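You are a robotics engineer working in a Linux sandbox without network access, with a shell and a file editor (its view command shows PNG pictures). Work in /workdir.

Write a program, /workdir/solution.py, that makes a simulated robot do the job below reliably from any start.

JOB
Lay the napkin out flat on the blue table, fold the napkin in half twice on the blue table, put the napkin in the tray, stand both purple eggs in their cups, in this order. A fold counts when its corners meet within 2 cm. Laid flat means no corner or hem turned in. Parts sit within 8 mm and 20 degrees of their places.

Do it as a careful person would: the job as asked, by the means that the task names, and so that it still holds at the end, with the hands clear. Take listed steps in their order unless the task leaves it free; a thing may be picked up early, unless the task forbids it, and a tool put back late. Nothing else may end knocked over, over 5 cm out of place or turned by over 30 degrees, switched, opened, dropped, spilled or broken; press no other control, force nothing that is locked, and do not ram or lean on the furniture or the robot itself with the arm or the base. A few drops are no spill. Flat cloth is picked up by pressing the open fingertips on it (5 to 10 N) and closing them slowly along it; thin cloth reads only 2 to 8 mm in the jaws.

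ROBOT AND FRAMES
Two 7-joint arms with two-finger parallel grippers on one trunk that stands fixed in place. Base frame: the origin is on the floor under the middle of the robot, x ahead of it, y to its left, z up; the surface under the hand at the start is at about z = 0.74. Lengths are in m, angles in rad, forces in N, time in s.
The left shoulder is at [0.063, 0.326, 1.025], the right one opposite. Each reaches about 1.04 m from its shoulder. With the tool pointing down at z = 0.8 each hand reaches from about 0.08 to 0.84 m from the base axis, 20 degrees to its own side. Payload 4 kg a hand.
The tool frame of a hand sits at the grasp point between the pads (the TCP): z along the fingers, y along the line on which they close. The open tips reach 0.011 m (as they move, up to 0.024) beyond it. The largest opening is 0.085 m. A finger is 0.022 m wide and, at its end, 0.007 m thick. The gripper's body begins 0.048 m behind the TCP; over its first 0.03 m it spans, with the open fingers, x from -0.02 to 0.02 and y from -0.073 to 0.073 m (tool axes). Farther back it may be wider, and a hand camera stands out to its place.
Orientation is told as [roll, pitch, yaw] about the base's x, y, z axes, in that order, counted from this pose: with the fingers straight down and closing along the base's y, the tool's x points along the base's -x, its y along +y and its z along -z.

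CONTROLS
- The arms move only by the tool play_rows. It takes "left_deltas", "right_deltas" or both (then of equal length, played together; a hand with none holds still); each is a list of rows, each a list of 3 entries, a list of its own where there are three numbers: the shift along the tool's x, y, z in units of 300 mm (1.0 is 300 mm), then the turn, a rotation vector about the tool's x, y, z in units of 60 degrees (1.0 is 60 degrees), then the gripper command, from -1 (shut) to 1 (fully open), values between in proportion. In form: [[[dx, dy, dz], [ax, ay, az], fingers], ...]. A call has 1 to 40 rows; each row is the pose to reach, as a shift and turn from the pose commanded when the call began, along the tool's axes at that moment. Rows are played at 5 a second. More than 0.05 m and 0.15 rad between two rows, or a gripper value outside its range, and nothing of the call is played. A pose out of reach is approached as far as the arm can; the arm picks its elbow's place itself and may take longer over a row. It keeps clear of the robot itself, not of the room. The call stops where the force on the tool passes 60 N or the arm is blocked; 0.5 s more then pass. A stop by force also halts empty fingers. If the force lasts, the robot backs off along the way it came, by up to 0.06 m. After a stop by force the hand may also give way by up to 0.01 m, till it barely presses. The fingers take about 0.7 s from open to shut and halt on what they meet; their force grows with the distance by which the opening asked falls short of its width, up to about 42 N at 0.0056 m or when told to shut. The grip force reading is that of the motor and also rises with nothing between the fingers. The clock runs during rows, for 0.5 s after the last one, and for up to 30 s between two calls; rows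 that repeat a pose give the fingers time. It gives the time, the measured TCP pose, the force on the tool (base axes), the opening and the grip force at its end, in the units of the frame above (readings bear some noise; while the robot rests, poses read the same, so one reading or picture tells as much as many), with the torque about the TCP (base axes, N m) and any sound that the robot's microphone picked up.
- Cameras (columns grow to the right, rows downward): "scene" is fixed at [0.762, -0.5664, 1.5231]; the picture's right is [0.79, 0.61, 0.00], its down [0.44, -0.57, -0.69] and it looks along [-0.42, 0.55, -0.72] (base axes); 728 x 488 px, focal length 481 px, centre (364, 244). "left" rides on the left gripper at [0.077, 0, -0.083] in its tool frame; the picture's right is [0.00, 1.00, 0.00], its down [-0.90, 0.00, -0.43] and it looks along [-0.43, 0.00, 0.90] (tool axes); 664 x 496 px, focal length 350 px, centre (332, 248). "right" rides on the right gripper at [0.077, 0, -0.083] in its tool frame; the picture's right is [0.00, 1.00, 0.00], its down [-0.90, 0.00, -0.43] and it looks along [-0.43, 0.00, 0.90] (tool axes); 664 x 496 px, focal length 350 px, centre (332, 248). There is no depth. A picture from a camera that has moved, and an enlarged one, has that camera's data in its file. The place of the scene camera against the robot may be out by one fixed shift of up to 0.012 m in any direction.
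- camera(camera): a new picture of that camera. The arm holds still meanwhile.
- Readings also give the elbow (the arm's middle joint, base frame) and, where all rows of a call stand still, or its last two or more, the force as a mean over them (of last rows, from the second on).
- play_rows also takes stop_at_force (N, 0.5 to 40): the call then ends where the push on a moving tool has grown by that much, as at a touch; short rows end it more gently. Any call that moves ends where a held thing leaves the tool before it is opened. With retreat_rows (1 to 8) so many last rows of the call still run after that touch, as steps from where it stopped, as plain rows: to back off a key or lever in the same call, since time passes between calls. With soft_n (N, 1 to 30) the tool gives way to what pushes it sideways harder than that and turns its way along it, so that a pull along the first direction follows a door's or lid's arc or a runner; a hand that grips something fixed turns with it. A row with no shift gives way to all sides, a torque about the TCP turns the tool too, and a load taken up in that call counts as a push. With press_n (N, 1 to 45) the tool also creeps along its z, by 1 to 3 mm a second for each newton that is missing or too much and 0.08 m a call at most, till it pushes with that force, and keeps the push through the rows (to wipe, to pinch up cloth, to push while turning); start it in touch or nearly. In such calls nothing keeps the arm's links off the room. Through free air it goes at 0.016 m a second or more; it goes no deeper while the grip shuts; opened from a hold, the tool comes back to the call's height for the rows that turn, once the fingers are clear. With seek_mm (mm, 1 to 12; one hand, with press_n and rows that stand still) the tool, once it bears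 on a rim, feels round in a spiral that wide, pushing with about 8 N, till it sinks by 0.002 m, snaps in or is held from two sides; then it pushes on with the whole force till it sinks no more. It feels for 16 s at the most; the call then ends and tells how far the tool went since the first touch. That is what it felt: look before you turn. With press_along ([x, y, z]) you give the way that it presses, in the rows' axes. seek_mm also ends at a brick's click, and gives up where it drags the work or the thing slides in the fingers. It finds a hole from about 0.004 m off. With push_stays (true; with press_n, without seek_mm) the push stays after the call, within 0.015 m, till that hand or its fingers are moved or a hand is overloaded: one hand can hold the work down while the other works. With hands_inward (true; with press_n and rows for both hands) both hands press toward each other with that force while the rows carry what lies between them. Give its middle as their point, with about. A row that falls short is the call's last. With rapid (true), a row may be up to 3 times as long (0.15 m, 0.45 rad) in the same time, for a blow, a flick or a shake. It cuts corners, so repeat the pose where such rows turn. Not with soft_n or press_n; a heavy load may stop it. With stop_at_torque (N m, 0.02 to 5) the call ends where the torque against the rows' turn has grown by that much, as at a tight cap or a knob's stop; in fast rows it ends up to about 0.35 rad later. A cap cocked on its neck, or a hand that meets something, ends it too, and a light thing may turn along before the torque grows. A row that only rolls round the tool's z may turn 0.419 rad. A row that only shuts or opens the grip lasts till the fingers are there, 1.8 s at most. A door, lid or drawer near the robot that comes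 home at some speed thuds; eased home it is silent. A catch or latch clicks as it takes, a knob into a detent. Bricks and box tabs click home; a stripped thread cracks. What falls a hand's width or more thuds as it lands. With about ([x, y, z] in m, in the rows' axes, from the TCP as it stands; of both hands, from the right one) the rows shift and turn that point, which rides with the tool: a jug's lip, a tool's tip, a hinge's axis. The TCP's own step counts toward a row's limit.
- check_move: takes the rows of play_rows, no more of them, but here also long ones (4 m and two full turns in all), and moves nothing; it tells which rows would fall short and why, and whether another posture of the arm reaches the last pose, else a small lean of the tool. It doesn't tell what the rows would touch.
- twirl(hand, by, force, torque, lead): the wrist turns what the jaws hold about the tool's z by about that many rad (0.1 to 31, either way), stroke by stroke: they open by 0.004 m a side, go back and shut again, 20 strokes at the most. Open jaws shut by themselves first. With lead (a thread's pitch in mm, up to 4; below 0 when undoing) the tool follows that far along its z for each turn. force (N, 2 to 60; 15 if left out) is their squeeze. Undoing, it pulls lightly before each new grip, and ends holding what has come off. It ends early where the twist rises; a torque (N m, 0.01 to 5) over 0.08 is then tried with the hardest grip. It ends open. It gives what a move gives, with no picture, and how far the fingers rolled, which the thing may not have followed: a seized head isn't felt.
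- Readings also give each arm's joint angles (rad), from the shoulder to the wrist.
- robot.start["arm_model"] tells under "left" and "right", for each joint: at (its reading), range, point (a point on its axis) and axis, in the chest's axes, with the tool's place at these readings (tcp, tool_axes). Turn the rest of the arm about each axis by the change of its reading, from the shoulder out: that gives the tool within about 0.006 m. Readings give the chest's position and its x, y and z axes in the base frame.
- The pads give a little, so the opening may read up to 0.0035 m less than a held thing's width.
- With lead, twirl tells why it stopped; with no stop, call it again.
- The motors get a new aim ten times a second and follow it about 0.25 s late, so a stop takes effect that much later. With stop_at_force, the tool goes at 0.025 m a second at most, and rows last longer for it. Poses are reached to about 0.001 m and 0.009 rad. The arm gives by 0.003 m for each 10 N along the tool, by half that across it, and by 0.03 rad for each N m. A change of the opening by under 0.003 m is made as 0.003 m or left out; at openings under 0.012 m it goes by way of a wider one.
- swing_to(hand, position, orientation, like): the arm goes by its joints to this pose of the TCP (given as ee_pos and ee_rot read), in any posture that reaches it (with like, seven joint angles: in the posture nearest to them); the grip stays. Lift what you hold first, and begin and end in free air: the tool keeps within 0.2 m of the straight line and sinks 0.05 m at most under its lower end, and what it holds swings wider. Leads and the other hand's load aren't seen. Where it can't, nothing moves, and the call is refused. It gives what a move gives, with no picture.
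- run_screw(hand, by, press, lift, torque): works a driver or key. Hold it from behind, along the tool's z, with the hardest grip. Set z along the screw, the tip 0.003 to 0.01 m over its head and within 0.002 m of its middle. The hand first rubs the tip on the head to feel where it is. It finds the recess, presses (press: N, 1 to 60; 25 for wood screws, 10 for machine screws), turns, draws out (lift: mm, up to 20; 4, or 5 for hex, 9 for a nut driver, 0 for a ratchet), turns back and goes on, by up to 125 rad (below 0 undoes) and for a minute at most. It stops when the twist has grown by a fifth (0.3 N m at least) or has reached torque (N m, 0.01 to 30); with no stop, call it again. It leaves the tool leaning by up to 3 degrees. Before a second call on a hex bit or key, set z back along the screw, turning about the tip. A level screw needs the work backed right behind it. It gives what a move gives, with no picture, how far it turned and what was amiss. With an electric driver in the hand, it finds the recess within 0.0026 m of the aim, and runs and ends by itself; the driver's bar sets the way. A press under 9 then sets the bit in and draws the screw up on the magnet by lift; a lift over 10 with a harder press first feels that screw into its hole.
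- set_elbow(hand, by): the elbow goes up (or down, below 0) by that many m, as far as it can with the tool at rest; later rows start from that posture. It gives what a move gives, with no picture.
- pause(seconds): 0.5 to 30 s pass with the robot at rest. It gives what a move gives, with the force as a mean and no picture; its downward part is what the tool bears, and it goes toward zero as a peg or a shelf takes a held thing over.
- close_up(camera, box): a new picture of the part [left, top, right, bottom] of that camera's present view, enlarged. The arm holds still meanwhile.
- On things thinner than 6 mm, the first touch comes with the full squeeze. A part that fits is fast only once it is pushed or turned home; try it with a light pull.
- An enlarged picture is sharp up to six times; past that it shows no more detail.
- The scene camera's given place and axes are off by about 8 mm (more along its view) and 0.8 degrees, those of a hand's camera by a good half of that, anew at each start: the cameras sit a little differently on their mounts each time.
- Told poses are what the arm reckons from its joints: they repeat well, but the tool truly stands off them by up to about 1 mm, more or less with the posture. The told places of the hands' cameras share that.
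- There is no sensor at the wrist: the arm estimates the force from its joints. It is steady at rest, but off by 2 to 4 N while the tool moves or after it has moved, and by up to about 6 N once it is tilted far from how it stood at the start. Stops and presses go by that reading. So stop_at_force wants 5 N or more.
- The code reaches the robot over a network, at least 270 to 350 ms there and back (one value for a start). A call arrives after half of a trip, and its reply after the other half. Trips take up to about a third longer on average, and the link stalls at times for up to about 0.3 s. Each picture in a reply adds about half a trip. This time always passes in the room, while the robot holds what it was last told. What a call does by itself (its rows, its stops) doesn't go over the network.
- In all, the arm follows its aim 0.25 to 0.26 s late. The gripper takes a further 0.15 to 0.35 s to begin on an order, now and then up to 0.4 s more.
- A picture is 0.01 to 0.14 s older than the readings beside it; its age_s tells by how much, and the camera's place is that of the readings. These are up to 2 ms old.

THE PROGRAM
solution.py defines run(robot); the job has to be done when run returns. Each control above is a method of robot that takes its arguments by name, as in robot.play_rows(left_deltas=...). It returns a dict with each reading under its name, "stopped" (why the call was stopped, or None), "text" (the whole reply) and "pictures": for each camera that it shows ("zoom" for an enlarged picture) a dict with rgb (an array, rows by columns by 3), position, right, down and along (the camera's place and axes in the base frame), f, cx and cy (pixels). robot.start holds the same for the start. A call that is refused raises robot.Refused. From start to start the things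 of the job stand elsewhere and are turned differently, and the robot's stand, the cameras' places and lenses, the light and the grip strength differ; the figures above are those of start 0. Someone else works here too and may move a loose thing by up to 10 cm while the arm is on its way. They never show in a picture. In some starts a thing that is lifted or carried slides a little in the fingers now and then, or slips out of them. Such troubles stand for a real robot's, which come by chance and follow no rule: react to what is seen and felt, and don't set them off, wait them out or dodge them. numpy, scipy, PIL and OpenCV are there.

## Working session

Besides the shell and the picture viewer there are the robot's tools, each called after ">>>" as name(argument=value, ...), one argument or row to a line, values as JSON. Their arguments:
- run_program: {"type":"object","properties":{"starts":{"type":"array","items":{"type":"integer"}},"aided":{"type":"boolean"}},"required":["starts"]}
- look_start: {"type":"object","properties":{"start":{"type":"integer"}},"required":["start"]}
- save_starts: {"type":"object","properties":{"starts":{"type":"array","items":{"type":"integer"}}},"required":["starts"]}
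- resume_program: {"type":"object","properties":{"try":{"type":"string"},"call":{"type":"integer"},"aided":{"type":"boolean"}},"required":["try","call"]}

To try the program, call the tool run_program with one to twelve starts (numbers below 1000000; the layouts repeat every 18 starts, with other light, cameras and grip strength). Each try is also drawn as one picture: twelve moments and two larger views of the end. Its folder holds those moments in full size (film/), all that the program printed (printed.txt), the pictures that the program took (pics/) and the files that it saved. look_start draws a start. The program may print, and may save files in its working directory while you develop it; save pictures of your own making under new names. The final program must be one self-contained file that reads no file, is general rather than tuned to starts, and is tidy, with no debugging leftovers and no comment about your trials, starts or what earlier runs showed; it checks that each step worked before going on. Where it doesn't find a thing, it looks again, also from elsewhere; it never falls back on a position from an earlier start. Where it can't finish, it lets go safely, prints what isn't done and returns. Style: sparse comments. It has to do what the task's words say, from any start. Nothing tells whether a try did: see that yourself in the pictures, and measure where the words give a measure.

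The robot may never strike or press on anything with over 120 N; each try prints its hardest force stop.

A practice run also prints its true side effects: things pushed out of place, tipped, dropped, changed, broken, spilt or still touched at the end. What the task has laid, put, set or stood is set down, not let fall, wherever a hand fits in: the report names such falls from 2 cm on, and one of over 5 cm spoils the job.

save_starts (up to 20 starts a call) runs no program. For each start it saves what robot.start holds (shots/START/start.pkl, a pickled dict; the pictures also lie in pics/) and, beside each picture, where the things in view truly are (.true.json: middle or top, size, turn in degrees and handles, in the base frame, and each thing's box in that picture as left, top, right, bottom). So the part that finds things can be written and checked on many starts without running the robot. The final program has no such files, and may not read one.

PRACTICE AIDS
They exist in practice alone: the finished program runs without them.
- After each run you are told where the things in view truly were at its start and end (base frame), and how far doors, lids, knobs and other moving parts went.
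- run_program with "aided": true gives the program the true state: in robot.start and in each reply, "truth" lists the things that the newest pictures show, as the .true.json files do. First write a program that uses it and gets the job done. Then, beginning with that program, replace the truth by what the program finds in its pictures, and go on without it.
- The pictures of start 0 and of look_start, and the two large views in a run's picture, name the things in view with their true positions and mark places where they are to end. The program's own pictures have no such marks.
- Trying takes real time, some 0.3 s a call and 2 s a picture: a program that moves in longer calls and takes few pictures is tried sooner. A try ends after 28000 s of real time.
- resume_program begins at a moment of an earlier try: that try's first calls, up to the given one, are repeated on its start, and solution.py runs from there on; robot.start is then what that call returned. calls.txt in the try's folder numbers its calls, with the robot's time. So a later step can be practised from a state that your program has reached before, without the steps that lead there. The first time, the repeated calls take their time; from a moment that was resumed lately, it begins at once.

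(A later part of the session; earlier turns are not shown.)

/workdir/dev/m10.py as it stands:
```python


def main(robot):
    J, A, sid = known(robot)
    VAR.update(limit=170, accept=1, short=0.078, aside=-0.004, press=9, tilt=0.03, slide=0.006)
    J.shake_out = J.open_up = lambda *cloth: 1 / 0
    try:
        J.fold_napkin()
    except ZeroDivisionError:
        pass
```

View /workdir/w/m.png

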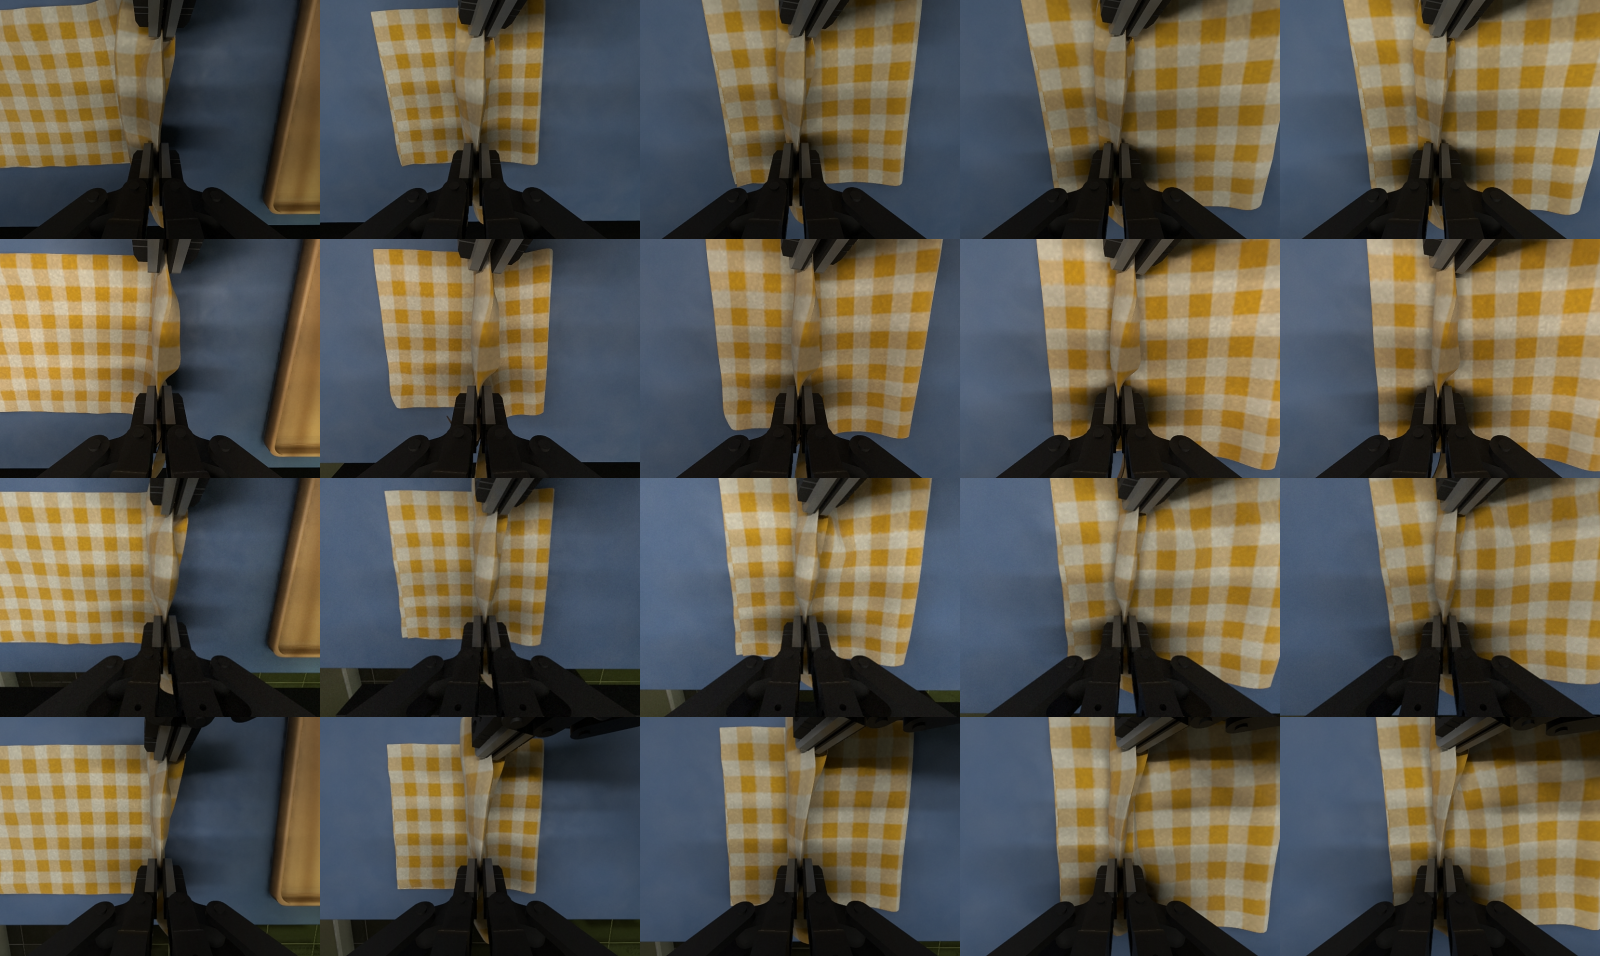

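```bash
cd /workdir/dev; wc -l core.py vis.py egg.py job.py job2.py ids.py times.py cal30.py dbg.py m10.py m6.py; cat core.py
```

```text
   266 core.py
   318 vis.py
    64 egg.py
   558 job.py
   186 job2.py
    16 ids.py
     1 times.py
    22 cal30.py
   150 dbg.py
    10 m10.py
    19 m6.py
  1610 total
import itertools
import math
from collections import namedtuple

import cv2
import numpy as np
from scipy import ndimage, optimize
from scipy.spatial.transform import Rotation as Rot

PI = math.pi
HANDS = ("left", "right")
TABLE = 0.74
TIP = 0.024
OPEN = 0.085
SHOULDER = {"left": np.array([0.06, 0.33, 1.025]), "right": np.array([0.06, -0.33, 1.025])}
WRIST = 0.335
NEAR, REACH = 0.33, 0.705
UPPER_ARM, FOREARM = 0.42, 0.314
YAWS = {"left": (0.3, 5.4), "right": (0.9, 6.0)}
POSTURE = {"left": [0.0, 0.45, -0.5, 1.45, 0.2, 1.35, -0.4], "right": [-0.1, 0.45, -0.5, 1.45, 0.2, 1.35, -0.4]}
FLIP = np.diag([-1.0, 1.0, -1.0])
UP, FAR = np.array([0.0, 0.0, 1.0]), np.array([1.0, 0.0])
EYE = np.array([0.077, 0.0, -0.083 - TIP])
GAZE = np.array([-0.18, 0.0, 0.984])
ZOOM, WHOLE = [125, 0, 539, 310], [0, 0, 664, 496]
FINGERS = [0.24, 0.27, 0.47, 0.95], [0.5, 0.09, 0.09, 0.4]
SIDE = 0.354
CHECK = SIDE / 24
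TRAY = (0.33, 0.25)
TRAY_FLOOR, RIM = 0.745, 0.76
CUP_TOP, CUP_R, CUP_GAP = 0.775, 0.0225, 0.068
EGG_R, EGG_L, EGG_POINT = 0.0212, 0.0276, 0.0022
SEAT = 0.7905
WAYS = np.array([[math.cos(a), math.sin(a)] for a in np.arange(32) * PI / 16])


DUMP, TAG = [], [""]  #D
def log(*a):  #D
    with open("log.txt", "a") as f:  #D
        print(*[np.round(x, 4).tolist() if isinstance(x, (np.ndarray, float)) else x for x in a], file=f)  #D


def unit(v):
    return np.asarray(v, float) / max(np.linalg.norm(v), 1e-9)


def dist(a, b):
    return float(np.linalg.norm(np.asarray(a) - b))


def v3(xy, z=0.0):
    return np.array([xy[0], xy[1], z], float)


def heading(a):
    return np.array([math.cos(a), math.sin(a)])


def angle(v):
    return math.atan2(v[1], v[0])


def perp(v):
    return np.array([-v[1], v[0]])


def cross(a, b):
    return a[..., 0] * b[..., 1] - a[..., 1] * b[..., 0]


def wrap(a, period=2 * PI):
    return (a + period / 2) % period - period / 2


class Pose(namedtuple("Pose", "tip yaw lean width")):
    """Place of the shut fingertips, unwrapped yaw, lean (toward the wrist, in rad) and opening."""

    @property
    def rot(self):
        return Rot.from_rotvec(v3(perp(self.lean))).as_matrix() @ Rot.from_rotvec(UP * self.yaw).as_matrix() @ FLIP

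    @property
    def tcp(self):
        return self.tip - TIP * self.rot[:, 2]

    @property
    def wrist(self):
        return self.tip - WRIST * self.rot[:, 2]

    def but(self, **kw):
        return self._replace(**kw)

    def moved(self, d):
        return self._replace(tip=self.tip + d)

    def back(self, d):
        return self.moved(-d * self.rot[:, 2])


def pose(tip, yaw, width, lean=(0, 0)):
    return Pose(np.array(tip, float), float(yaw), np.array(lean, float), float(width))


def pose_of(tip, rot, width):
    R = rot @ FLIP
    lean = unit(R[:2, 2]) * math.acos(min(R[2, 2], 1))
    return pose(tip, angle((Rot.from_rotvec(-v3(perp(lean))).as_matrix() @ R)[:, 0]), width, lean)


def fit_yaw(hand, tip, yaw, turn=0.0, period=PI):
    """Of the equal yaws, the one that leaves the wrist most room for the turn to come."""
    mid = angle(np.asarray(tip)[:2] - SHOULDER[hand][:2]) + sum(YAWS[hand]) / 2 - turn / 2
    return mid + wrap(yaw - mid, period)


def in_reach(hand, p, way=None):
    """The pose, leaned toward the shoulder (or along a given way) as far as the reach demands."""
    to = unit((SHOULDER[hand] - p.tip)[:2])
    way = to if way is None else way * np.sign(way @ to)
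    for a in np.arange(0, 1.2, 0.01):
        q = p.but(lean=p.lean + a * way)
        if dist(q.wrist, SHOULDER[hand]) < REACH:
            return q
    return None


def reachable(hand, p):
    return in_reach(hand, p) or p


def grounded(p):
    """The pose shifted so that the low edge of the leaning fingertips meets the aim."""
    tilt = np.linalg.norm(p.lean)
    return p.moved(v3(-0.008 * unit(p.lean) * min(1, tilt / 0.15), 0.011 * math.sin(tilt)))


def aimed(hand, target, far, yaw=None, lean=(0, 0)):
    """A pose that has the target in the clear part of the hand's picture, that far from the camera."""
    to, a = unit((SHOULDER[hand] - target)[:2]), 0
    for _ in range(50):
        p = pose(target, fit_yaw(hand, target, PI, 0, 2 * PI) if yaw is None else yaw, OPEN, lean + a * to)
        p = p.moved(-p.rot @ (EYE + far * GAZE))
        reach = dist(p.wrist, SHOULDER[hand])
        if NEAR < reach < REACH:
            break
        a += 0.02 * np.sign(reach - 0.5)
    return p


def between(a, b, step=0.045, rows=1):
    """Rows from the poses a to the poses b, each a dict by hand."""
    need = max(max((dist(a[h].tip, b[h].tip) + TIP * dist(a[h].lean, b[h].lean)) / step,
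                   math.hypot(a[h].yaw - b[h].yaw, dist(a[h].lean, b[h].lean)) / 0.13) for h in b)
    n = max(rows, math.ceil(need))
    return [{h: Pose(*(u + (v - u) * k / n for u, v in zip(a[h], b[h]))) for h in b} for k in range(1, n + 1)]


class Arms:
    def __init__(self, robot):
        self.robot, self.reply = robot, robot.start
        if "left_ee_pos" not in self.reply:  #D
            self.reply = robot.pause(seconds=0.5)  #D
        self.at, self.mount = {}, {h: np.zeros(6) for h in HANDS}
        for h in HANDS:
            w = self.width(h)
            j7 = self.reply[h + "_joint angles"][6]
            self.at[h] = pose([0, 0, 0], PI - j7 if h == "left" else PI + j7, 0 if w < 0.012 else min(w, OPEN))
            self.at[h] = self.measured(h)

    def width(self, hand):
        return self.reply[hand + "_gripper_width"]

    def force(self, hand):
        return np.array(self.reply.get(hand + "_mean force", self.reply[hand + "_wrist_force"]))

    def measured(self, hand):
        old, rot = self.at[hand], Rot.from_euler("xyz", self.reply[hand + "_ee_rot"]).as_matrix() @ FLIP
        p = pose_of(self.reply[hand + "_ee_pos"] + TIP * rot[:, 2], rot, old.width)
        return p.but(yaw=old.yaw + wrap(p.yaw - old.yaw))

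    def deltas(self, rows):
        out = {}
        for h in rows[0]:
            R, p = self.at[h].rot, self.at[h].tcp
            out[h + "_deltas"] = [[(R.T @ (r[h].tcp - p) / 0.3).tolist(),
                                   (Rot.from_matrix(R.T @ r[h].rot).as_rotvec() / (PI / 3)).tolist(),
                                   float(np.clip(2 * r[h].width / OPEN - 1, -1, 1))] for r in rows]
        return out

    def play(self, rows, **kw):
        """Plays the rows; tells whether the hands arrived."""
        while rows:
            n = next((i for i, r in enumerate(rows[:40]) if any(abs(r[h].yaw - self.at[h].yaw) > 2.2 for h in r)), 40)
            part, rows = rows[:n], rows[n:]
            self.reply = self.robot.play_rows(**self.deltas(part), **kw)
            for ln in self.reply["text"].split("\n"):  #D
                if not ln.startswith(("time", "left_", "right_", "chest", "left joints", "right joints", "stops so far")):  #D
                    log("   !", self.reply["time"], ln[:200])  #D
            short = bool(self.reply["stopped"]) or "out of reach" in self.reply["text"]
            for h, p in part[-1].items():
                self.at[h] = p
                real = self.measured(h)
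                if short or "press_n" in kw or dist(real.tip, p.tip) > 0.008:
                    self.at[h] = real
            if self.reply["stopped"] or any(dist(self.at[h].tip, p.tip) > 0.015 for h, p in part[-1].items()) and short:
                return False
            if rows:
                rows = between(self.at, rows[0]) + rows[1:]
        return True

    def route(self, *legs):
        """Rows through the legs, each a dict of poses by hand, or that with a step and a least number of rows."""
        rows, now = [], self.at
        for leg in legs:
            goal, *pace = leg if isinstance(leg, tuple) else (leg,)
            rows += between(now, goal, *pace)
            now = goal
        return rows

    def go(self, *legs, **kw):
        return self.play(self.route(*legs), **kw)

    def way_to(self, goals, height):
        """Legs up, across and down to the goals."""
        up = {h: reachable(h, self.at[h].but(tip=v3(self.at[h].tip, max(self.at[h].tip[2], height)))) for h in goals}
        over = {h: reachable(h, p.but(tip=v3(p.tip, max(p.tip[2], height)))) for h, p in goals.items()}
        return [leg for leg, end in ((up, self.at), (over, goals)) if any(dist(leg[h].tip, end[h].tip) > 1e-6 for h in goals)] + [goals]

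    def travel(self, goals, *then, height=0.85):
        return self.go(*self.way_to(goals, height), *then)

    def can(self, *legs):
        rows = self.route(*legs)
        text = self.robot.check_move(**self.deltas(rows[::-math.ceil(len(rows) / 40)][::-1]))["text"]
        log("  can", text[:200])  #D
        return "every row is in reach" in text

    def shot(self, hand, box=ZOOM):
        self.seen = self.robot.close_up(camera=hand, box=box)
        pic = dict(self.seen["pictures"]["zoom"], open=self.width(hand) > 0.08)
        DUMP.append(dict(hand=hand, time=self.reply["time"], mount=self.mount[hand], truth=self.seen.get("truth"), open=pic["open"], tag=TAG[0]))  #D
        return corrected(pic, self.mount[hand])

    def straighten(self, hand):
        """Brings an arm that has wandered into an odd posture back into the usual one."""
        joints = self.reply[hand + "_joint angles"]
        log("  joints", hand, joints, self.reply[hand + "_elbow"])  #D
        if joints[5] < 0 or not -0.5 < joints[1] < 1.1 or abs(joints[2]) > 1.8 or abs(joints[4]) > 1.5:
            p = self.at[hand]
            self.travel({hand: pose([0.45, p.tip[1], 1.02], fit_yaw(hand, [0.45, p.tip[1]], PI, 0, 2 * PI), OPEN)}, height=0.95)
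            self.swing(hand, self.at[hand])

    def swing(self, hand, p):
        rpy = Rot.from_matrix(p.rot @ FLIP).as_euler("xyz")
        try:
            self.reply = self.robot.swing_to(hand=hand, position=p.tcp.tolist(), orientation=rpy.tolist(), like=POSTURE[hand])
        except self.robot.Refused as e:
            log("refused", hand, str(e))  #D
            return self.go({hand: p})
        self.at[hand] = p.but(width=self.at[hand].width)
        self.at[hand] = self.measured(hand)
        log("swing", hand, self.reply["time"], self.reply[hand + "_joint angles"], self.reply["stopped"])  #D


def nap(reply):  #D
    return next((t for t in reply.get("truth", []) if t["name"] == "napkin"), None)  #D
```

```bash
cd /workdir/dev; cat job.py
```

```text
class GiveUp(Exception):
    pass


Grip = namedtuple("Grip", "pose inward turn slide", defaults=(0, 0))
Hold = namedtuple("Hold", "p inward corner slant")
SIGN = {"left": 1, "right": -1}
OTHER = {"left": "right", "right": "left"}
CLOTH_Z = TABLE + 0.001
HELD = 0.0008
BITE = (-0.006, 0.037)
INSET = 0.03
PATIENCE = 2000


def on_table(hand, p):
    """The pose within reach, leaning if it can so that both fingertips stay level."""
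    level = in_reach(hand, p, heading(p.yaw))
    return grounded(level if level and np.linalg.norm(level.lean) < 0.8 else reachable(hand, p))


def ahead(hand, p):
    """The pose within reach, leaning away from the robot where the hand comes close to it."""
    return reachable(hand, p.but(lean=p.lean + FAR * np.clip(3 * (0.33 - p.tip[0]), 0, 0.55)))


def awkward(p):
    """How ill the pose suits a pinch: by its lean, by uneven fingertips and by a low camera."""
    return (2 * max(np.linalg.norm(p.lean) - 0.3, 0) + 30 * max(abs(p.rot[2, 1]) - 0.07, 0)
            + 200 * max(0.05 - (p.rot @ EYE)[2], 0))


def grip_at(hand, point, inward, bite=BITE, then=None, tilt=0.0):
    """A pinch with the fingers that far inward of the point, and room in the wrist to face another way then."""
    tip = v3(point + inward * np.mean(bite), CLOTH_Z)
    turn = 0 if then is None else np.clip(wrap(angle(then) - angle(inward)), -1.7, 1.7)
    p = on_table(hand, pose(tip, fit_yaw(hand, tip, angle(inward) - PI / 2, turn), bite[1] - bite[0]))
    return Grip(p.but(lean=p.lean - tilt * inward), inward, turn)


def room(poses):
    """The gap between the two hands, each taken as a few balls."""
    balls = [[(p.back(d).tip, r) for d, r in ((0.03, 0.035), (0.1, 0.055), (0.17, 0.05), (0.25, 0.06), (0.33, 0.07))]
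             + [(p.tip + p.rot @ EYE, 0.04)] for p in poses.values()]
    return min(dist(p, q) - r - s for p, r in balls[0] for q, s in balls[1]) if len(balls) == 2 else 1


def outward(hand, hold, way):
    """Which way the held edge faces once the napkin is laid."""
    return heading(hold.slant) * (way, SIGN[hand])


def spread_grips(holds, way):
    return {h: grip_at(h, k.p, k.inward, BITE, -outward(h, k, way), 0.04) for h, k in holds.items()}


def hem_stretches(cloth):
    """Stretches of the outline, anticlockwise, that may be one hem: worth, length, and the holds at either end."""
    line, n = cloth.line, len(cloth.line)
    hull = cv2.convexHull(line.astype(np.float32))
    dents = np.array([cv2.pointPolygonTest(hull, p, True) for p in line.tolist()])

    def smooth(i, run):
        return -40 * dents.take(i + np.arange(run), mode="wrap").max()

    def plain(i):
        return [Hold(*cloth.edge(line[i % n]), None, 0)]

    def by(k, lead, side):
        across = unit(lead + side)
        return [Hold(*cloth.edge(k.p + INSET * lead), k.p, 0), Hold(*cloth.edge(k.p + INSET * side), k.p, PI / 2),
                Hold(k.p + INSET * across, across, k.p, PI / 4)]

    corners = [k for k in cloth.points() if k.match > 0.6]
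    for k in corners:
        i = cloth.index(k.p)
        yield 1.5 + smooth(i, 270), 0.23, by(k, k.a, k.b), plain(i + 270)
        yield 1.5 + smooth(i - 270, 270), 0.23, plain(i - 270), by(k, k.b, k.a)
        for m in corners:
            run = (cloth.index(m.p) - i) % n
            if abs(k.kind - m.kind) == 1 or 320 < run < 1100 * dist(k.p, m.p) < 400:
                yield 3 if 250 < run < 420 else 1.5, SIDE - 2 * INSET, by(k, k.a, k.b), by(m, m.b, m.a)
    if cloth.area > 0.8 * SIDE ** 2:
        frame = cloth.frame()
        for p, q in zip(frame, np.roll(frame, -1, 0)):
            ends = [[Hold(*cloth.edge(r), None, 0)] for r in (p + INSET * unit(q - p), q - INSET * unit(q - p))]
            yield 2.9 - 20 * (cloth.gap(p) + cloth.gap(q)), min(dist(ends[0][0].p, ends[1][0].p), SIDE - 2 * INSET), *ends
    for i in range(0, n, 40):
        yield smooth(i, 240), 0.22, plain(i), plain(i + 240)


def best_holds(cloth, spent, clear):
    """Where the hands should take the napkin, how far apart to draw them, and whether to lay it along x or against it."""
    options = []
    for worth, span, firsts, seconds in hem_stretches(cloth):
        for first, second, way in itertools.product(firsts, seconds, (1, -1)):
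            holds = dict(zip(HANDS, (second, first)[::way]))
            chord, (dx, dy) = dist(first.p, second.p), holds["left"].p - holds["right"].p
            if dy < (0.03 if dx < 0 else 0.1) or not all(cloth.true[cloth.index(k.p)] and clear(k.p) for k in holds.values()):
                continue
            poses = {h: g.pose for h, g in spread_grips(holds, way).items()}
            score = worth + 4 * chord - abs(dx) - 0.5 * (bool(first.slant) + bool(second.slant)) - sum(map(awkward, poses.values()))
            score -= 0.8 * sum(dist(holds["left"].p, p) + dist(holds["right"].p, q) < 0.1 for p, q in spent)
            if room(poses) > 0.01:
                options.append((score, holds, max(span - 0.005, min(chord, 0.26)) - 0.018 * (bool(first.slant) + bool(second.slant)), way))
    return max(options, key=lambda option: option[0])[1:] if options else None


class Job:
    def __init__(self, robot):
        self.arms = Arms(robot)

    # Looking

    def survey(self):
        """Finds the tray and the cups, and from the cups how the hand cameras really sit."""
        A = self.arms
        first = A.robot.start["pictures"]["right"]
        A.swing("right", pose([0.45, -0.28, 1.02], PI, OPEN))
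        A.swing("left", pose([0.45, 0.26, 1.02], PI, OPEN))
        for aim in ((0.48, -0.18), (0.58, -0.18), (0.38, -0.18), (0.48, -0.35), (0.48, 0.0)):
            A.travel({"right": aimed("right", v3(aim, RIM), 0.68, lean=(-0.3, 0))})
            wide = A.shot("right")
            tray = find_tray(wide)
            cups = tray and find_cups(wide, tray[0], 0.15)
            if cups is not None:
                break
        else:
            raise GiveUp("the tray with the cups was not found")
        for _ in range(3):
            views = []
            for hand in ("right", "left"):
                if hand == "left":
                    A.travel({"right": pose([0.4, cups[0, 1] - 0.4, 1.0], PI - 0.5, OPEN)})
                straight = angle(cups[0] - SHOULDER[hand][:2]) + PI
                for far, turn, aside in ((0.45, 0, 0.13), (0.45, 0, -0.13), (0.4, 1.2, 0), (0.2, 1.2, 0), (0.2, -1.2, 0), (0.4, -1.2, 0)):
                    yaw = straight + turn
                    A.travel({hand: aimed(hand, v3(cups.mean(0) + aside * perp(heading(yaw)), CUP_TOP), far, yaw)})
                    pic = A.shot(hand)
                    seen = find_cups(pic, cups.mean(0), 0.04)
                    log("cups", hand, far, seen)  #D
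                    if seen is not None:
                        views.append((hand, pic, seen))
            A.travel({"left": pose([0.45, cups[0, 1] + 0.4, 1.05], PI, OPEN)})
            if all(sum(v[0] == h for v in views) >= 4 for h in HANDS):
                mount, cups, misfit = calibrate(views)
                log("calib", A.reply["time"], mount["left"], mount["right"], cups, float(misfit))  #D
                if misfit < 5:
                    break
        else:
            raise GiveUp("the hand cameras could not be checked on the cups")
        A.mount, self.cups = mount, cups
        self.tray, self.tray_way = find_tray(corrected(wide, mount["right"])) or tray
        log("tray", self.tray, self.tray_way)  #D
        self.edge = self.tray[0] - 0.205
        self.site = np.array([max(self.edge + 0.05, 0.31) + SIDE / 2, self.tray[1] + 0.38])

    def over_tray(self, xy, margin):
        off = xy - self.tray
        return (abs(off @ self.tray_way) < TRAY[0] / 2 + margin) & (abs(off @ perp(self.tray_way)) < TRAY[1] / 2 + margin)

    def cloth_in(self, pic, lo, hi, near=None):
        plan = Plan(pic, lo, hi, CLOTH_Z)
        x, y = plan.grid.transpose(2, 0, 1)
        return find_cloth(plan, ~self.over_tray(plan.grid, 0.016) & (x > self.edge + 0.008) & (y < self.tray[1] + 0.735), near)

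    def rest(self, hand):
        y = self.site[1] + (0.35 if hand == "left" else -0.42)
        return pose([0.42, y, 1.0], fit_yaw(hand, [0.42, y], PI, 0, 2 * PI), OPEN)

    def overview(self, aim=None, hand="left", busy=False):
        """The whole napkin from above; with busy, the other hand stays where it is."""
        A = self.arms
        aim, cloth = self.site if aim is None else aim, None
        for elsewhere in ((0.15, 0), (0, 0.2), (0, -0.2), (-0.1, 0)):
            goals = {hand: aimed(hand, v3(aim, TABLE), 0.66, lean=(-0.3, 0))}
            A.travel(goals if busy else {**goals, OTHER[hand]: self.rest(OTHER[hand])})
            cloth = self.cloth_in(A.shot(hand), aim - 0.35, aim + 0.35)
            report("overview", A, cloth)  #D
            if cloth and (cloth.whole or busy or dist(cloth.middle, aim) < 0.03):
                break
            aim = cloth.middle if cloth else self.site + elsewhere
        if not cloth:
            raise GiveUp("the napkin was not found")
        return cloth

    def close_looks(self, grips, points):
        """The napkin round each point, seen from just over the grip there."""
        A = self.arms
        views = {h: aimed(h, v3(p, TABLE), 0.21, grips[h].pose.yaw, grips[h].pose.lean) for h, p in points.items()}
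        if room(views) < 0.01:
            views = {h: g.pose.back(0.12).but(width=OPEN) for h, g in grips.items()}
        A.travel(views)
        return {h: self.cloth_in(A.shot(h), p - 0.09, p + 0.09, p) for h, p in points.items()}

    def confirmed(self, holds, grips):
        """The holds as they look from close by, or None if the napkin is no longer there."""
        fresh = {}
        for h, cloth in self.close_looks(grips, {h: k.p + 0.01 * k.inward for h, k in holds.items()}).items():
            k = holds[h]
            if not cloth or cloth.gap(k.p if k.corner is None else k.corner) > 0.025:
                return None
            same = [c.p - k.corner for c in cloth.points() if k.corner is not None and dist(c.p, k.corner) < 0.02 and c.match > 0.6]
            p = k.p + sum(same[:1])
            fresh[h] = k._replace(p=p if k.slant else cloth.edge(p)[0])
        return fresh

    # Handling cloth

    def pinch(self, grips, tries, most=0.02, step=0.006, press=7, eased=False):
        """Presses the open fingertips down and shuts them, if eased the last bit just off the table; tells whether all hold cloth.

        Each try says how much wider the outer and the inner finger start, and whether the outer one does the closing alone."""
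        A = self.arms
        todo = grips
        for k, (outer, inner, sweep) in enumerate(tries):
            poses = {h: g.pose.moved(v3(g.inward) * (inner - outer) / 2).but(width=g.pose.width + outer + inner) for h, g in todo.items()}
            if k:
                self.stroke({h: -tries[k - 1][2] * g.inward for h, g in todo.items()}, max(p.width for p in poses.values()))
            if not A.travel({h: p.back(0.04) for h, p in poses.items()}, ({h: p.back(0.005) for h, p in poses.items()}, 0.03), height=0.78):
                return False
            now = {h: A.at[h].moved(v3(g.inward) * g.slide) for h, g in todo.items()}
            wide = max(p.width for p in poses.values())
            parts = list(np.linspace(1, 0.015 / wide, round(wide / step) - 1)) + [0] * 3 * (not eased)
            A.play([{h: A.at[h] for h in todo}] * 3 + between(A.at, now, 0.003)
                   + [{h: now[h].but(width=now[h].width * f).moved(v3(g.inward) * sweep * now[h].width / 2 * (1 - f)) for h, g in todo.items()}
                      for f in parts], press_n=press)
            if eased:
                A.play([{h: A.at[h].moved(0.0015 * UP).but(width=0) for h in todo}] * 4)
            log("  pinch", A.reply["time"], [(h, np.round(A.at[h].lean, 2).tolist(), round(A.at[h].yaw, 2), A.width(h)) for h in todo])  #D
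            todo = {h: g for h, g in grips.items() if not HELD < A.width(h) < most}
            if not todo:
                return True
        return False

    def holding(self, hands=HANDS):
        return all(HELD < self.arms.width(h) < 0.02 for h in hands)

    def carry(self, *legs, **kw):
        """Goes through the legs, also after one hand has lost the cloth; tells whether all hands still hold it."""
        A = self.arms
        hands = list(legs[0][0])
        rows = A.route(*legs)
        for _ in range(4):
            if A.play(rows, **kw) or "left the tool" not in (A.reply["stopped"] or ""):
                break
            log("  lost", [A.width(h) for h in hands])  #D
            if all(A.width(h) < HELD for h in hands):
                break
            i = min(range(len(rows)), key=lambda i: dist(rows[i][hands[0]].tip, A.at[hands[0]].tip))
            rows = between(A.at, rows[i]) + rows[i + 1:]
        return not A.reply["stopped"] and self.holding(hands)

    def let_go(self, hands=HANDS, width=0.05):
        A = self.arms
        height = max(A.at[h].tip[2] * self.holding([h]) for h in hands)
        if height > 0.78:
            ahead = max(self.edge + 0.2 - min(A.at[h].tip[0] for h in hands), 0) if height > 0.95 else 0
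            over = {h: A.at[h].moved((ahead, 0, 0)) for h in hands}
            A.go({h: reachable(h, p) for h, p in over.items()}, ({h: reachable(h, p.but(tip=v3(p.tip, 0.765))) for h, p in over.items()}, 0.025))
        now = {h: A.at[h].but(width=max(width, A.at[h].width)) for h in hands}
        A.play([now] * 3 + between(now, {h: reachable(h, p.back(0.06)) for h, p in now.items()}, 0.025))

    def stroke(self, ways, width=OPEN, rows=9):
        """Presses the shut fingers down and opens them: one stays, the other strokes the cloth the given way."""
        now = dict(self.arms.at)
        self.arms.play([{h: now[h].but(width=width * f).moved(v3(way) * width / 2 * f) for h, way in ways.items()}
                        for f in [0] * 4 + list(np.linspace(0.15, 1, rows)) + [1]], press_n=6)

    def sweep(self, starts, way, raised=0.03):
        """Sets the fingers down shut at the starts and sweeps from there, with the moving finger a little raised."""
        A = self.arms
        starts = {h: p.but(lean=p.lean - raised * way) for h, p in starts.items()}
        A.go(({h: A.at[h].but(tip=v3(A.at[h].tip, TABLE + 0.045)) for h in starts}, 0.02),
             ({h: p.moved(0.04 * UP) for h, p in starts.items()}, 0.02, 5), (starts, 0.015))
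        self.stroke({h: way for h in starts}, rows=13)
        self.let_go(starts)

    def set_down(self, hand, p):
        """Brings the shut fingers to the pose, by a low way over the cloth."""
        A = self.arms
        A.go(({hand: p.moved(0.04 * UP)}, 0.035), ({hand: p}, 0.015))

    def iron(self, point, way):
        """The right hand holds the cloth down while the left one strokes it that way, out over the point."""
        A = self.arms
        pin, start = (grounded(pose(v3(point - behind * way, TABLE + 0.002), A.at[h].yaw, 0, lean * way))
                      for h, behind, lean in (("right", 0.15, -0.6), ("left", 0.08, 0.3)))
< truncated lines 291-300 >
...le and draws the hands that far apart, or until it is taut; gives how far they are."""
        A = self.arms
        self.carry(({h: reachable(h, A.at[h].moved(0.06 * UP)) for h in HANDS}, 0.02))
        chord = A.at["left"].tip - A.at["right"].tip
        more = span - np.linalg.norm(chord)
        if more > 0.005 and self.holding():
            self.carry(({h: reachable(h, A.at[h].moved(SIGN[h] * unit(chord) * more / 2)) for h in HANDS}, 0.005), stop_at_force=12)
            if A.reply["stopped"] and self.holding():
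                return dist(A.at["left"].tip, A.at["right"].tip) - 0.015
        return span

    def spread(self, holds, grips, span, way, turn_over, flap=0.0):
        """Hangs the napkin from both hands and lays it down, trailing, along x or against it."""
        A = self.arms
        forward = -way if turn_over else way
        end = self.site[0] + forward * (SIDE / 2 - BITE[1] - flap)

        def at(back, z):
            back, z = (back - flap, z - flap) if z > 0.8 else (back, z)
            row = {h: pose([end - forward * back, self.site[1] + SIGN[h] * span / 2, z], g.pose.yaw + g.turn, 0) for h, g in grips.items()}
            return {h: on_table(h, p) if z < 0.8 else ahead(h, p) for h, p in row.items()}

        while room(at(0.25, 1.13)) < 0.01:
            span += 0.01
        span = self.draw_apart(span)
        if room(at(0.25, 1.13)) < 0.01 or not any(self.holding([h]) for h in HANDS):
            return
        top = at(0.39, 1.085)
        lift = [(at(0.25, 1.13), 0.04), (top, 0.02), (top, 1, 5)]
        lay = [(at(0.37, 1.07), 0.025), (at(0.27, 1.035), 0.025), (at(0.025, 0.765), 0.025), (at(0, TABLE + 0.004), 0.012)]
        if forward > 0 and self.edge > 0.21:
            rim = end - self.edge - 0.01 + flap
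            lift = [(at(0.25, 1.13), 0.04), (at(rim + 0.035, 1.13), 0.025), (at(rim + 0.035, 1.085), 1, 4)]
            lay = [(at(rim + 0.035, 1.01), 0.025), (at(rim - 0.06, 1.0), 0.025), (at(rim - 0.2, 0.93), 0.025), *lay[2:]]
        held = self.carry(*lift, *lay)
        if held and turn_over:
            A.play([{h: A.at[h].but(width=OPEN) for h in HANDS}] * 3)
            self.sweep(at(0.03 + flap, TABLE + 0.004), np.array([forward, 0]))
        elif held:
            self.stroke({h: outward(h, k, way) for h, k in holds.items()}, 0.06)
        log("  laid", A.reply["time"], way, span, held, turn_over)  #D

    def at_corners(self, cloth):
        """For the near and for the far pair of corners, the ways inward and a function for poses on them."""
        frame = cloth.frame()
        first = min(range(4), key=lambda i: frame[i] @ (1, -1))
        for pair in ((first, first + 1), (first - 1, first - 2)):
            corners = {h: frame[i % 4] for h, i in zip(HANDS, pair)}
            inward = {h: unit(cloth.middle - p) for h, p in corners.items()}
            yield inward, lambda within, z: {h: on_table(h, pose(v3(p + inward[h] * within, TABLE + z), fit_yaw(h, p, angle(inward[h]) + PI / 2), 0))
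                                             for h, p in corners.items()}

    def stroke_corners(self, cloth):
        for inward, at in self.at_corners(cloth):
            self.arms.travel(at(0.092, 0.04), (at(0.092, 0.004), 0.015), height=0.79)
            self.stroke({h: -way for h, way in inward.items()})
            self.arms.go({h: self.arms.at[h].back(0.045) for h in HANDS})

    def press_corners(self, cloth):
        A = self.arms
        for _, at in self.at_corners(cloth):
            A.travel(at(0.065, 0.03), (at(0.045, 0.007), 0.012), (at(0.014, 0.004), 0.008), height=0.79)
            A.play([dict(A.at)] * 5, press_n=6)
            A.go({h: A.at[h].back(0.05) for h in HANDS})

    def flatten(self):
        """Gives the napkin once it lies flat, or None if it will not."""
        A = self.arms
        aim, spent, turn_over, stuck = self.site + (0.06, 0), [], False, 0
        for _ in range(10):
            cloth = self.overview(aim)
            stuck = stuck + 1 if cloth.area < 0.55 * SIDE ** 2 else 0
            aim, stroked = None, cloth.flat(0.88, 0.3, 0.042, 0.045) and not cloth.flat(0.965, 0.338, 0.008, 0.008)
            if stroked:
                self.stroke_corners(cloth)
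                TAG[0] = "stroked"  #D
                cloth = self.overview()
            if cloth.flat(0.93, 0.325, 0.016, 0.018):
                self.press_corners(cloth)
                TAG[0] = "pressed"  #D
                cloth = self.overview()
                if cloth.flat(0.965, 0.338, 0.0105, 0.012):
                    self.kind = cloth.kind()
                    return cloth
            if A.reply["time"] > VAR.get("limit", 1e9):  #D
                raise GiveUp("time")  #D
            choice = best_holds(cloth, spent, lambda p: not self.over_tray(p, 0.03))
            if not choice or stuck > 3 or A.reply["time"] > PATIENCE:
                break
            holds, span, way = choice
            # What the strokes have not opened is tucked under.
            turn_over = stroked and not turn_over and not any(k.slant for k in holds.values()) and max(map(cloth.gap, cloth.frame())) > 0.0105
            TAG[0] = f"w{way}" + "T" * int(turn_over)  #D
            log("CYCLE", TAG[0], span, *[x for k in holds.values() for x in (k.p, "-CDS"[(k.corner is not None) + round(k.slant / (PI / 4))])])  #D
            spent.append([k.p for k in holds.values()])
            holds = self.confirmed(holds, spread_grips(holds, way))
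            if holds:
                grips = spread_grips(holds, way)
                if self.pinch(grips, [(0, 0, 1), (0, 0.02, 0), (0, 0.035, 0)]):
                    self.spread(holds, grips, span, way, turn_over)
                    spent = [[A.at[h].tip[:2] for h in HANDS]]
                self.let_go()
        return None

    # Folding

    def fold_once(self, cloth):
        """Lifts the napkin by its middle line, so that it hangs doubled, and draws it back on over the table's edge, hems trailing."""
        A = self.arms
        f, grips, half = cloth.facing(FAR), {}, 1.35 * CHECK
        mark(self.arms, f[3], unit(f[3] - f[0]), [(f[0], f[3]), (f[1], f[2])])  #D
        for h, p, q in (("left", f[1], f[2]), ("right", f[3], f[0])):
            along, inward = unit(q - p), perp(unit(q - p))
            middle = cloth.weave((p + q) / 2 + CHECK * (inward - along) + square_of(6, along, inward), along, inward, 2)[1] + CHECK * (along - inward)
            log("  middle", np.rint(1000 * (middle - (p + q) / 2)))  #D
            grips[h] = grip_at(h, middle + 0.018 * inward, along, (-half, half))
        if not self.pinch(grips, [(w, w, 0) for w in (0, 0, CHECK)], most=0.007, step=0.004, press=8, eased=True):
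            return self.let_go()
        held = dict(A.at)
        start, turn = np.mean([p.tip[:2] for p in held.values()], 0), PI / 2 - angle(held["left"].tip - held["right"].tip)

        def at(x, z, part=1.0):
            middle, spin = start + part * ((x, self.site[1] - 0.035) - start), Rot.from_rotvec(UP * turn * part)
            return {h: reachable(h, pose(spin.apply(p.tip - v3(start, TABLE)) * (0.993, 0.993, 1) + v3(middle, TABLE + z), p.yaw + turn * part, 0, part * np.clip(2.5 * (0.45 - x), 0.25, 0.52) * FAR))
                    for h, p in held.items()}

        beyond, goal = self.edge - 0.025, max(self.edge + 0.05, 0.295) + SIDE / 2 - CHECK
        if self.carry((at(0, 0.03, 0), 0.01)) and self.carry((at(0, 0.2, 0), 0.025), (at(beyond, 0.2, 0.5), 0.025), (at(beyond, 0.2), 0.02), (at(beyond, 0.19), 1, 4)):
            pair("hung", A, True)  #D
            path = [(beyond, 0.15), (beyond + 0.012, 0.12), (self.edge + 0.05, 0.11), (self.edge + 0.12, 0.08), (goal - 0.025, 0.03), (goal, 0.01)]
            if self.carry(*[(at(x, z), 0.015) for x, z in path]):
                pair("landed", A, True)  #D
                now = {h: A.at[h].but(width=0.03) for h in HANDS}
                A.play([now] * 2)
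                A.go(*[({h: reachable(h, p.moved((x, 0, z))) for h, p in now.items()}, 0.015, 3) for x, z in ((0.012, 0.008), (0.045, 0.015))])
        self.let_go()

    def press_down(self, corners, inward, z):
        """Slides the shut fingers out over the corners, just above them, and presses them down."""
        A = self.arms

        def at(within, up):
            return {h: on_table(h, pose(v3(p + inward[h] * within, TABLE + z + up), fit_yaw(h, p, angle(inward[h]) + PI / 2), 0)) for h, p in corners.items()}

        A.travel(at(0.08, 0.035), (at(0.07, 0.003), 0.012), (at(0.02, 0), 0.008), height=0.79)
        A.play([{h: A.at[h] for h in corners}] * 5, press_n=6)
        A.go({h: A.at[h].back(0.05) for h in corners})

    def folded(self):
        TAG[0] = "folded"  #D
        cloth = self.overview()
        pair("look", self.arms)  #D
        gaps("FOLD", self.arms)  #D
        return cloth

    def neat(self, cloth, folds):
        return cloth.folds(FAR) == folds and (not cloth.faults(FAR, self.kind) or VAR.get("accept"))

    def fold_twice(self, cloth, within):
        """Turns the right end of the doubled napkin over onto its left end; the left hand holds it that far from the crease."""
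        A = self.arms
        f = cloth.facing(FAR)
        along, across = unit(f[2] - f[3]), unit(f[0] + f[1] - f[2] - f[3])
        mark(self.arms, f[2], along, None)  #D
        ends = {"left": f[:2] - within * across, "right": f[:2] - 0.016 * across}
        # The hands stand one behind the other, so they lean apart.
        back = 0.17 + np.clip(3 * (dist(f[0] + 0.1 * across, SHOULDER["right"][:2]) - 0.675), 0, 0.25)

        def at(h, t, z, width=0.0):
            start, goal = ends[h]
            tip = v3(start + along * (0.038 - width / 2) + (goal - start + VAR["aside"] * across - VAR["short"] * along) * t, TABLE + z)
            p = grounded(pose(tip, fit_yaw(h, start, angle(-across), 0, 2 * PI), width, (0.55 * (h == "right") - back) * across))
            p = reachable(h, p.but(lean=p.lean - along * (VAR["tilt"] if width else 0.35 * t * (h == "right"))))
            return p.moved(0.02 * t * abs(p.rot[2, 1]) * UP)

        def over(t, z):
            return {h: at(h, t, z) for h in HANDS}

        # The left hand first slides the top layer back a little, so that its outer finger meets the bottom layer first.
        grips = {"left": Grip(at("left", 0, 0.001, 0.041 + VAR["slide"]).moved(v3(-0.002 * along)), along, 0, VAR["slide"]),
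                 "right": Grip(at("right", 0, 0.001, 0.043), along)}
        A.travel({"right": grips["right"].pose.back(0.04)})
        if not (self.pinch(grips, [(0, 0, 1)], press=VAR["press"]) and self.carry((over(0.03, 0.025), 0.008), (over(0.03, 0.025), 1, 2))):
            log("  missed", A.width("left"), A.width("right"))  #D
            pair("raised", A, True)  #D
            A.go((over(0, 0.004), 0.015))
            self.stroke({h: -along for h in HANDS}, 0.06)
            return self.let_go()
        self.carry((over(0.08, 0.04), 0.025), (over(0.2, 0.08), 0.025))
        whole("lifted", self, f)  #D
        self.carry(*[(over(t, z), 0.025) for t, z in ((0.3, 0.095), (0.5, 0.11), (0.75, 0.085))])
        whole("high", self, f)  #D
        self.carry((over(0.87, 0.045), 0.025))
        whole("mid", self, f)  #D
        self.carry((over(0.95, 0.012), 0.015))
        whole("low", self, f)  #D
        self.carry((over(1, 0.01), 0.008))
        whole("carried", self, f)  #D
        log("  arms", *[A.reply[h + k] for h in HANDS for k in ("_elbow", "_joint angles")], A.at["right"].lean)  #D
        A.play([{"left": A.at["left"].but(width=OPEN), "right": A.at["right"].but(width=0.035)}] * 3)
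        A.go(({h: reachable(h, p.moved(0.05 * UP)) for h, p in A.at.items()}, 0.025))
        A.go({h: A.at[h].moved(v3(along) * (0.02 if h == "left" else -0.13)).but(width=0) for h in HANDS})
        pair("opened", A, True)  #D
        for near in (0.024, 0.108, 0.157):
            self.iron(f[1] - near * across, along)
            pair("swept", A, True)  #D

    def open_up(self, cloth):
        """Hangs a napkin that is folded once from its top layer, and lays it down on its other face; tells whether it got hold."""
        frame = cloth.facing(FAR)
        along = unit(frame[3] - frame[2])
        inward, holds, grips = perp(along), {}, {}
        for h, corner in zip(HANDS, frame[2:]):
            point = corner + SIGN[h] * INSET * along
            places = point + np.mgrid[22:37, -22:-7].reshape(2, -1).T @ np.array([inward, along]) / 1000
            depth = (cloth.weave(places, inward, along, 2)[1] - point) @ inward
            holds[h] = Hold(point, inward, None, 0)
            grips[h] = grip_at(h, point, inward, (depth - 0.001, depth + 2 * CHECK + 0.001), -outward(h, holds[h], -1))
        held = self.pinch(grips, [(0, 0, 0), (0.001, 0.001, 0), (0.001 - CHECK, 0.001 + CHECK, 0)], most=0.0028, step=0.004)
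        if held:
            self.spread(holds, grips, SIDE - 2 * INSET - 0.005, -1, True, 0.021)
        self.let_go()
        return held

    def shake_out(self, cloth):
        """Hangs the napkin from the top layer near its open corner, and lays it down trailing."""
        A = self.arms
        corner = cloth.line[np.argmax(cloth.line @ heading(2.36))]
        inward = unit(cloth.middle - corner)
        grip = grip_at("left", corner + 0.048 * inward if cloth.true[cloth.index(corner)] else cloth.middle, inward, (-0.017, 0.017))
        grip = grip._replace(pose=grip.pose.moved((TRAY_FLOOR - TABLE) * UP))

        def at(t, z):
            return {"left": reachable("left", pose(v3(self.site + t * heading(0.85), z), grip.pose.yaw, 0))}

        A.travel({"right": self.rest("right")})
        if self.pinch({"left": grip}, [(w, w, 0) for w in (0, 0.005, 0.013)]):
            up = [({"left": reachable("left", A.at["left"].moved(z * UP))}, step) for z, step in ((0.06, 0.02), (0.44, 0.04))]
            self.carry(*up, (at(-0.2, 1.2), 0.03), (at(-0.2, 1.2), 1, 4), (at(-0.1, 1.12), 0.03), (at(0.17, 0.78), 0.03), (at(0.2, 0.75), 0.015))
        self.let_go(["left"])

    def fold_napkin(self):
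        """Gives the napkin once it lies folded twice; begins anew where a fold does not come out right."""
        while self.arms.reply["time"] < PATIENCE:
            square = self.flatten()
            log("VARIANT", VAR)  #D
            if square is not None:
                self.fold_once(square)
            cloth = self.folded()
            for within in (0.121, 0.135, 0.121):
                if square is not None and self.neat(cloth, 1):
                    self.fold_twice(cloth, within)
                    cloth = self.folded()
            if square is not None and self.neat(cloth, 2):
                return cloth
            log("REDO", self.arms.reply["time"])  #D
            if cloth.area < 0.6 * SIDE ** 2 and not (cloth.folds(FAR) == 1 and self.open_up(cloth)):
                self.shake_out(cloth)
        raise GiveUp("the napkin would not fold with its corners meeting")
```

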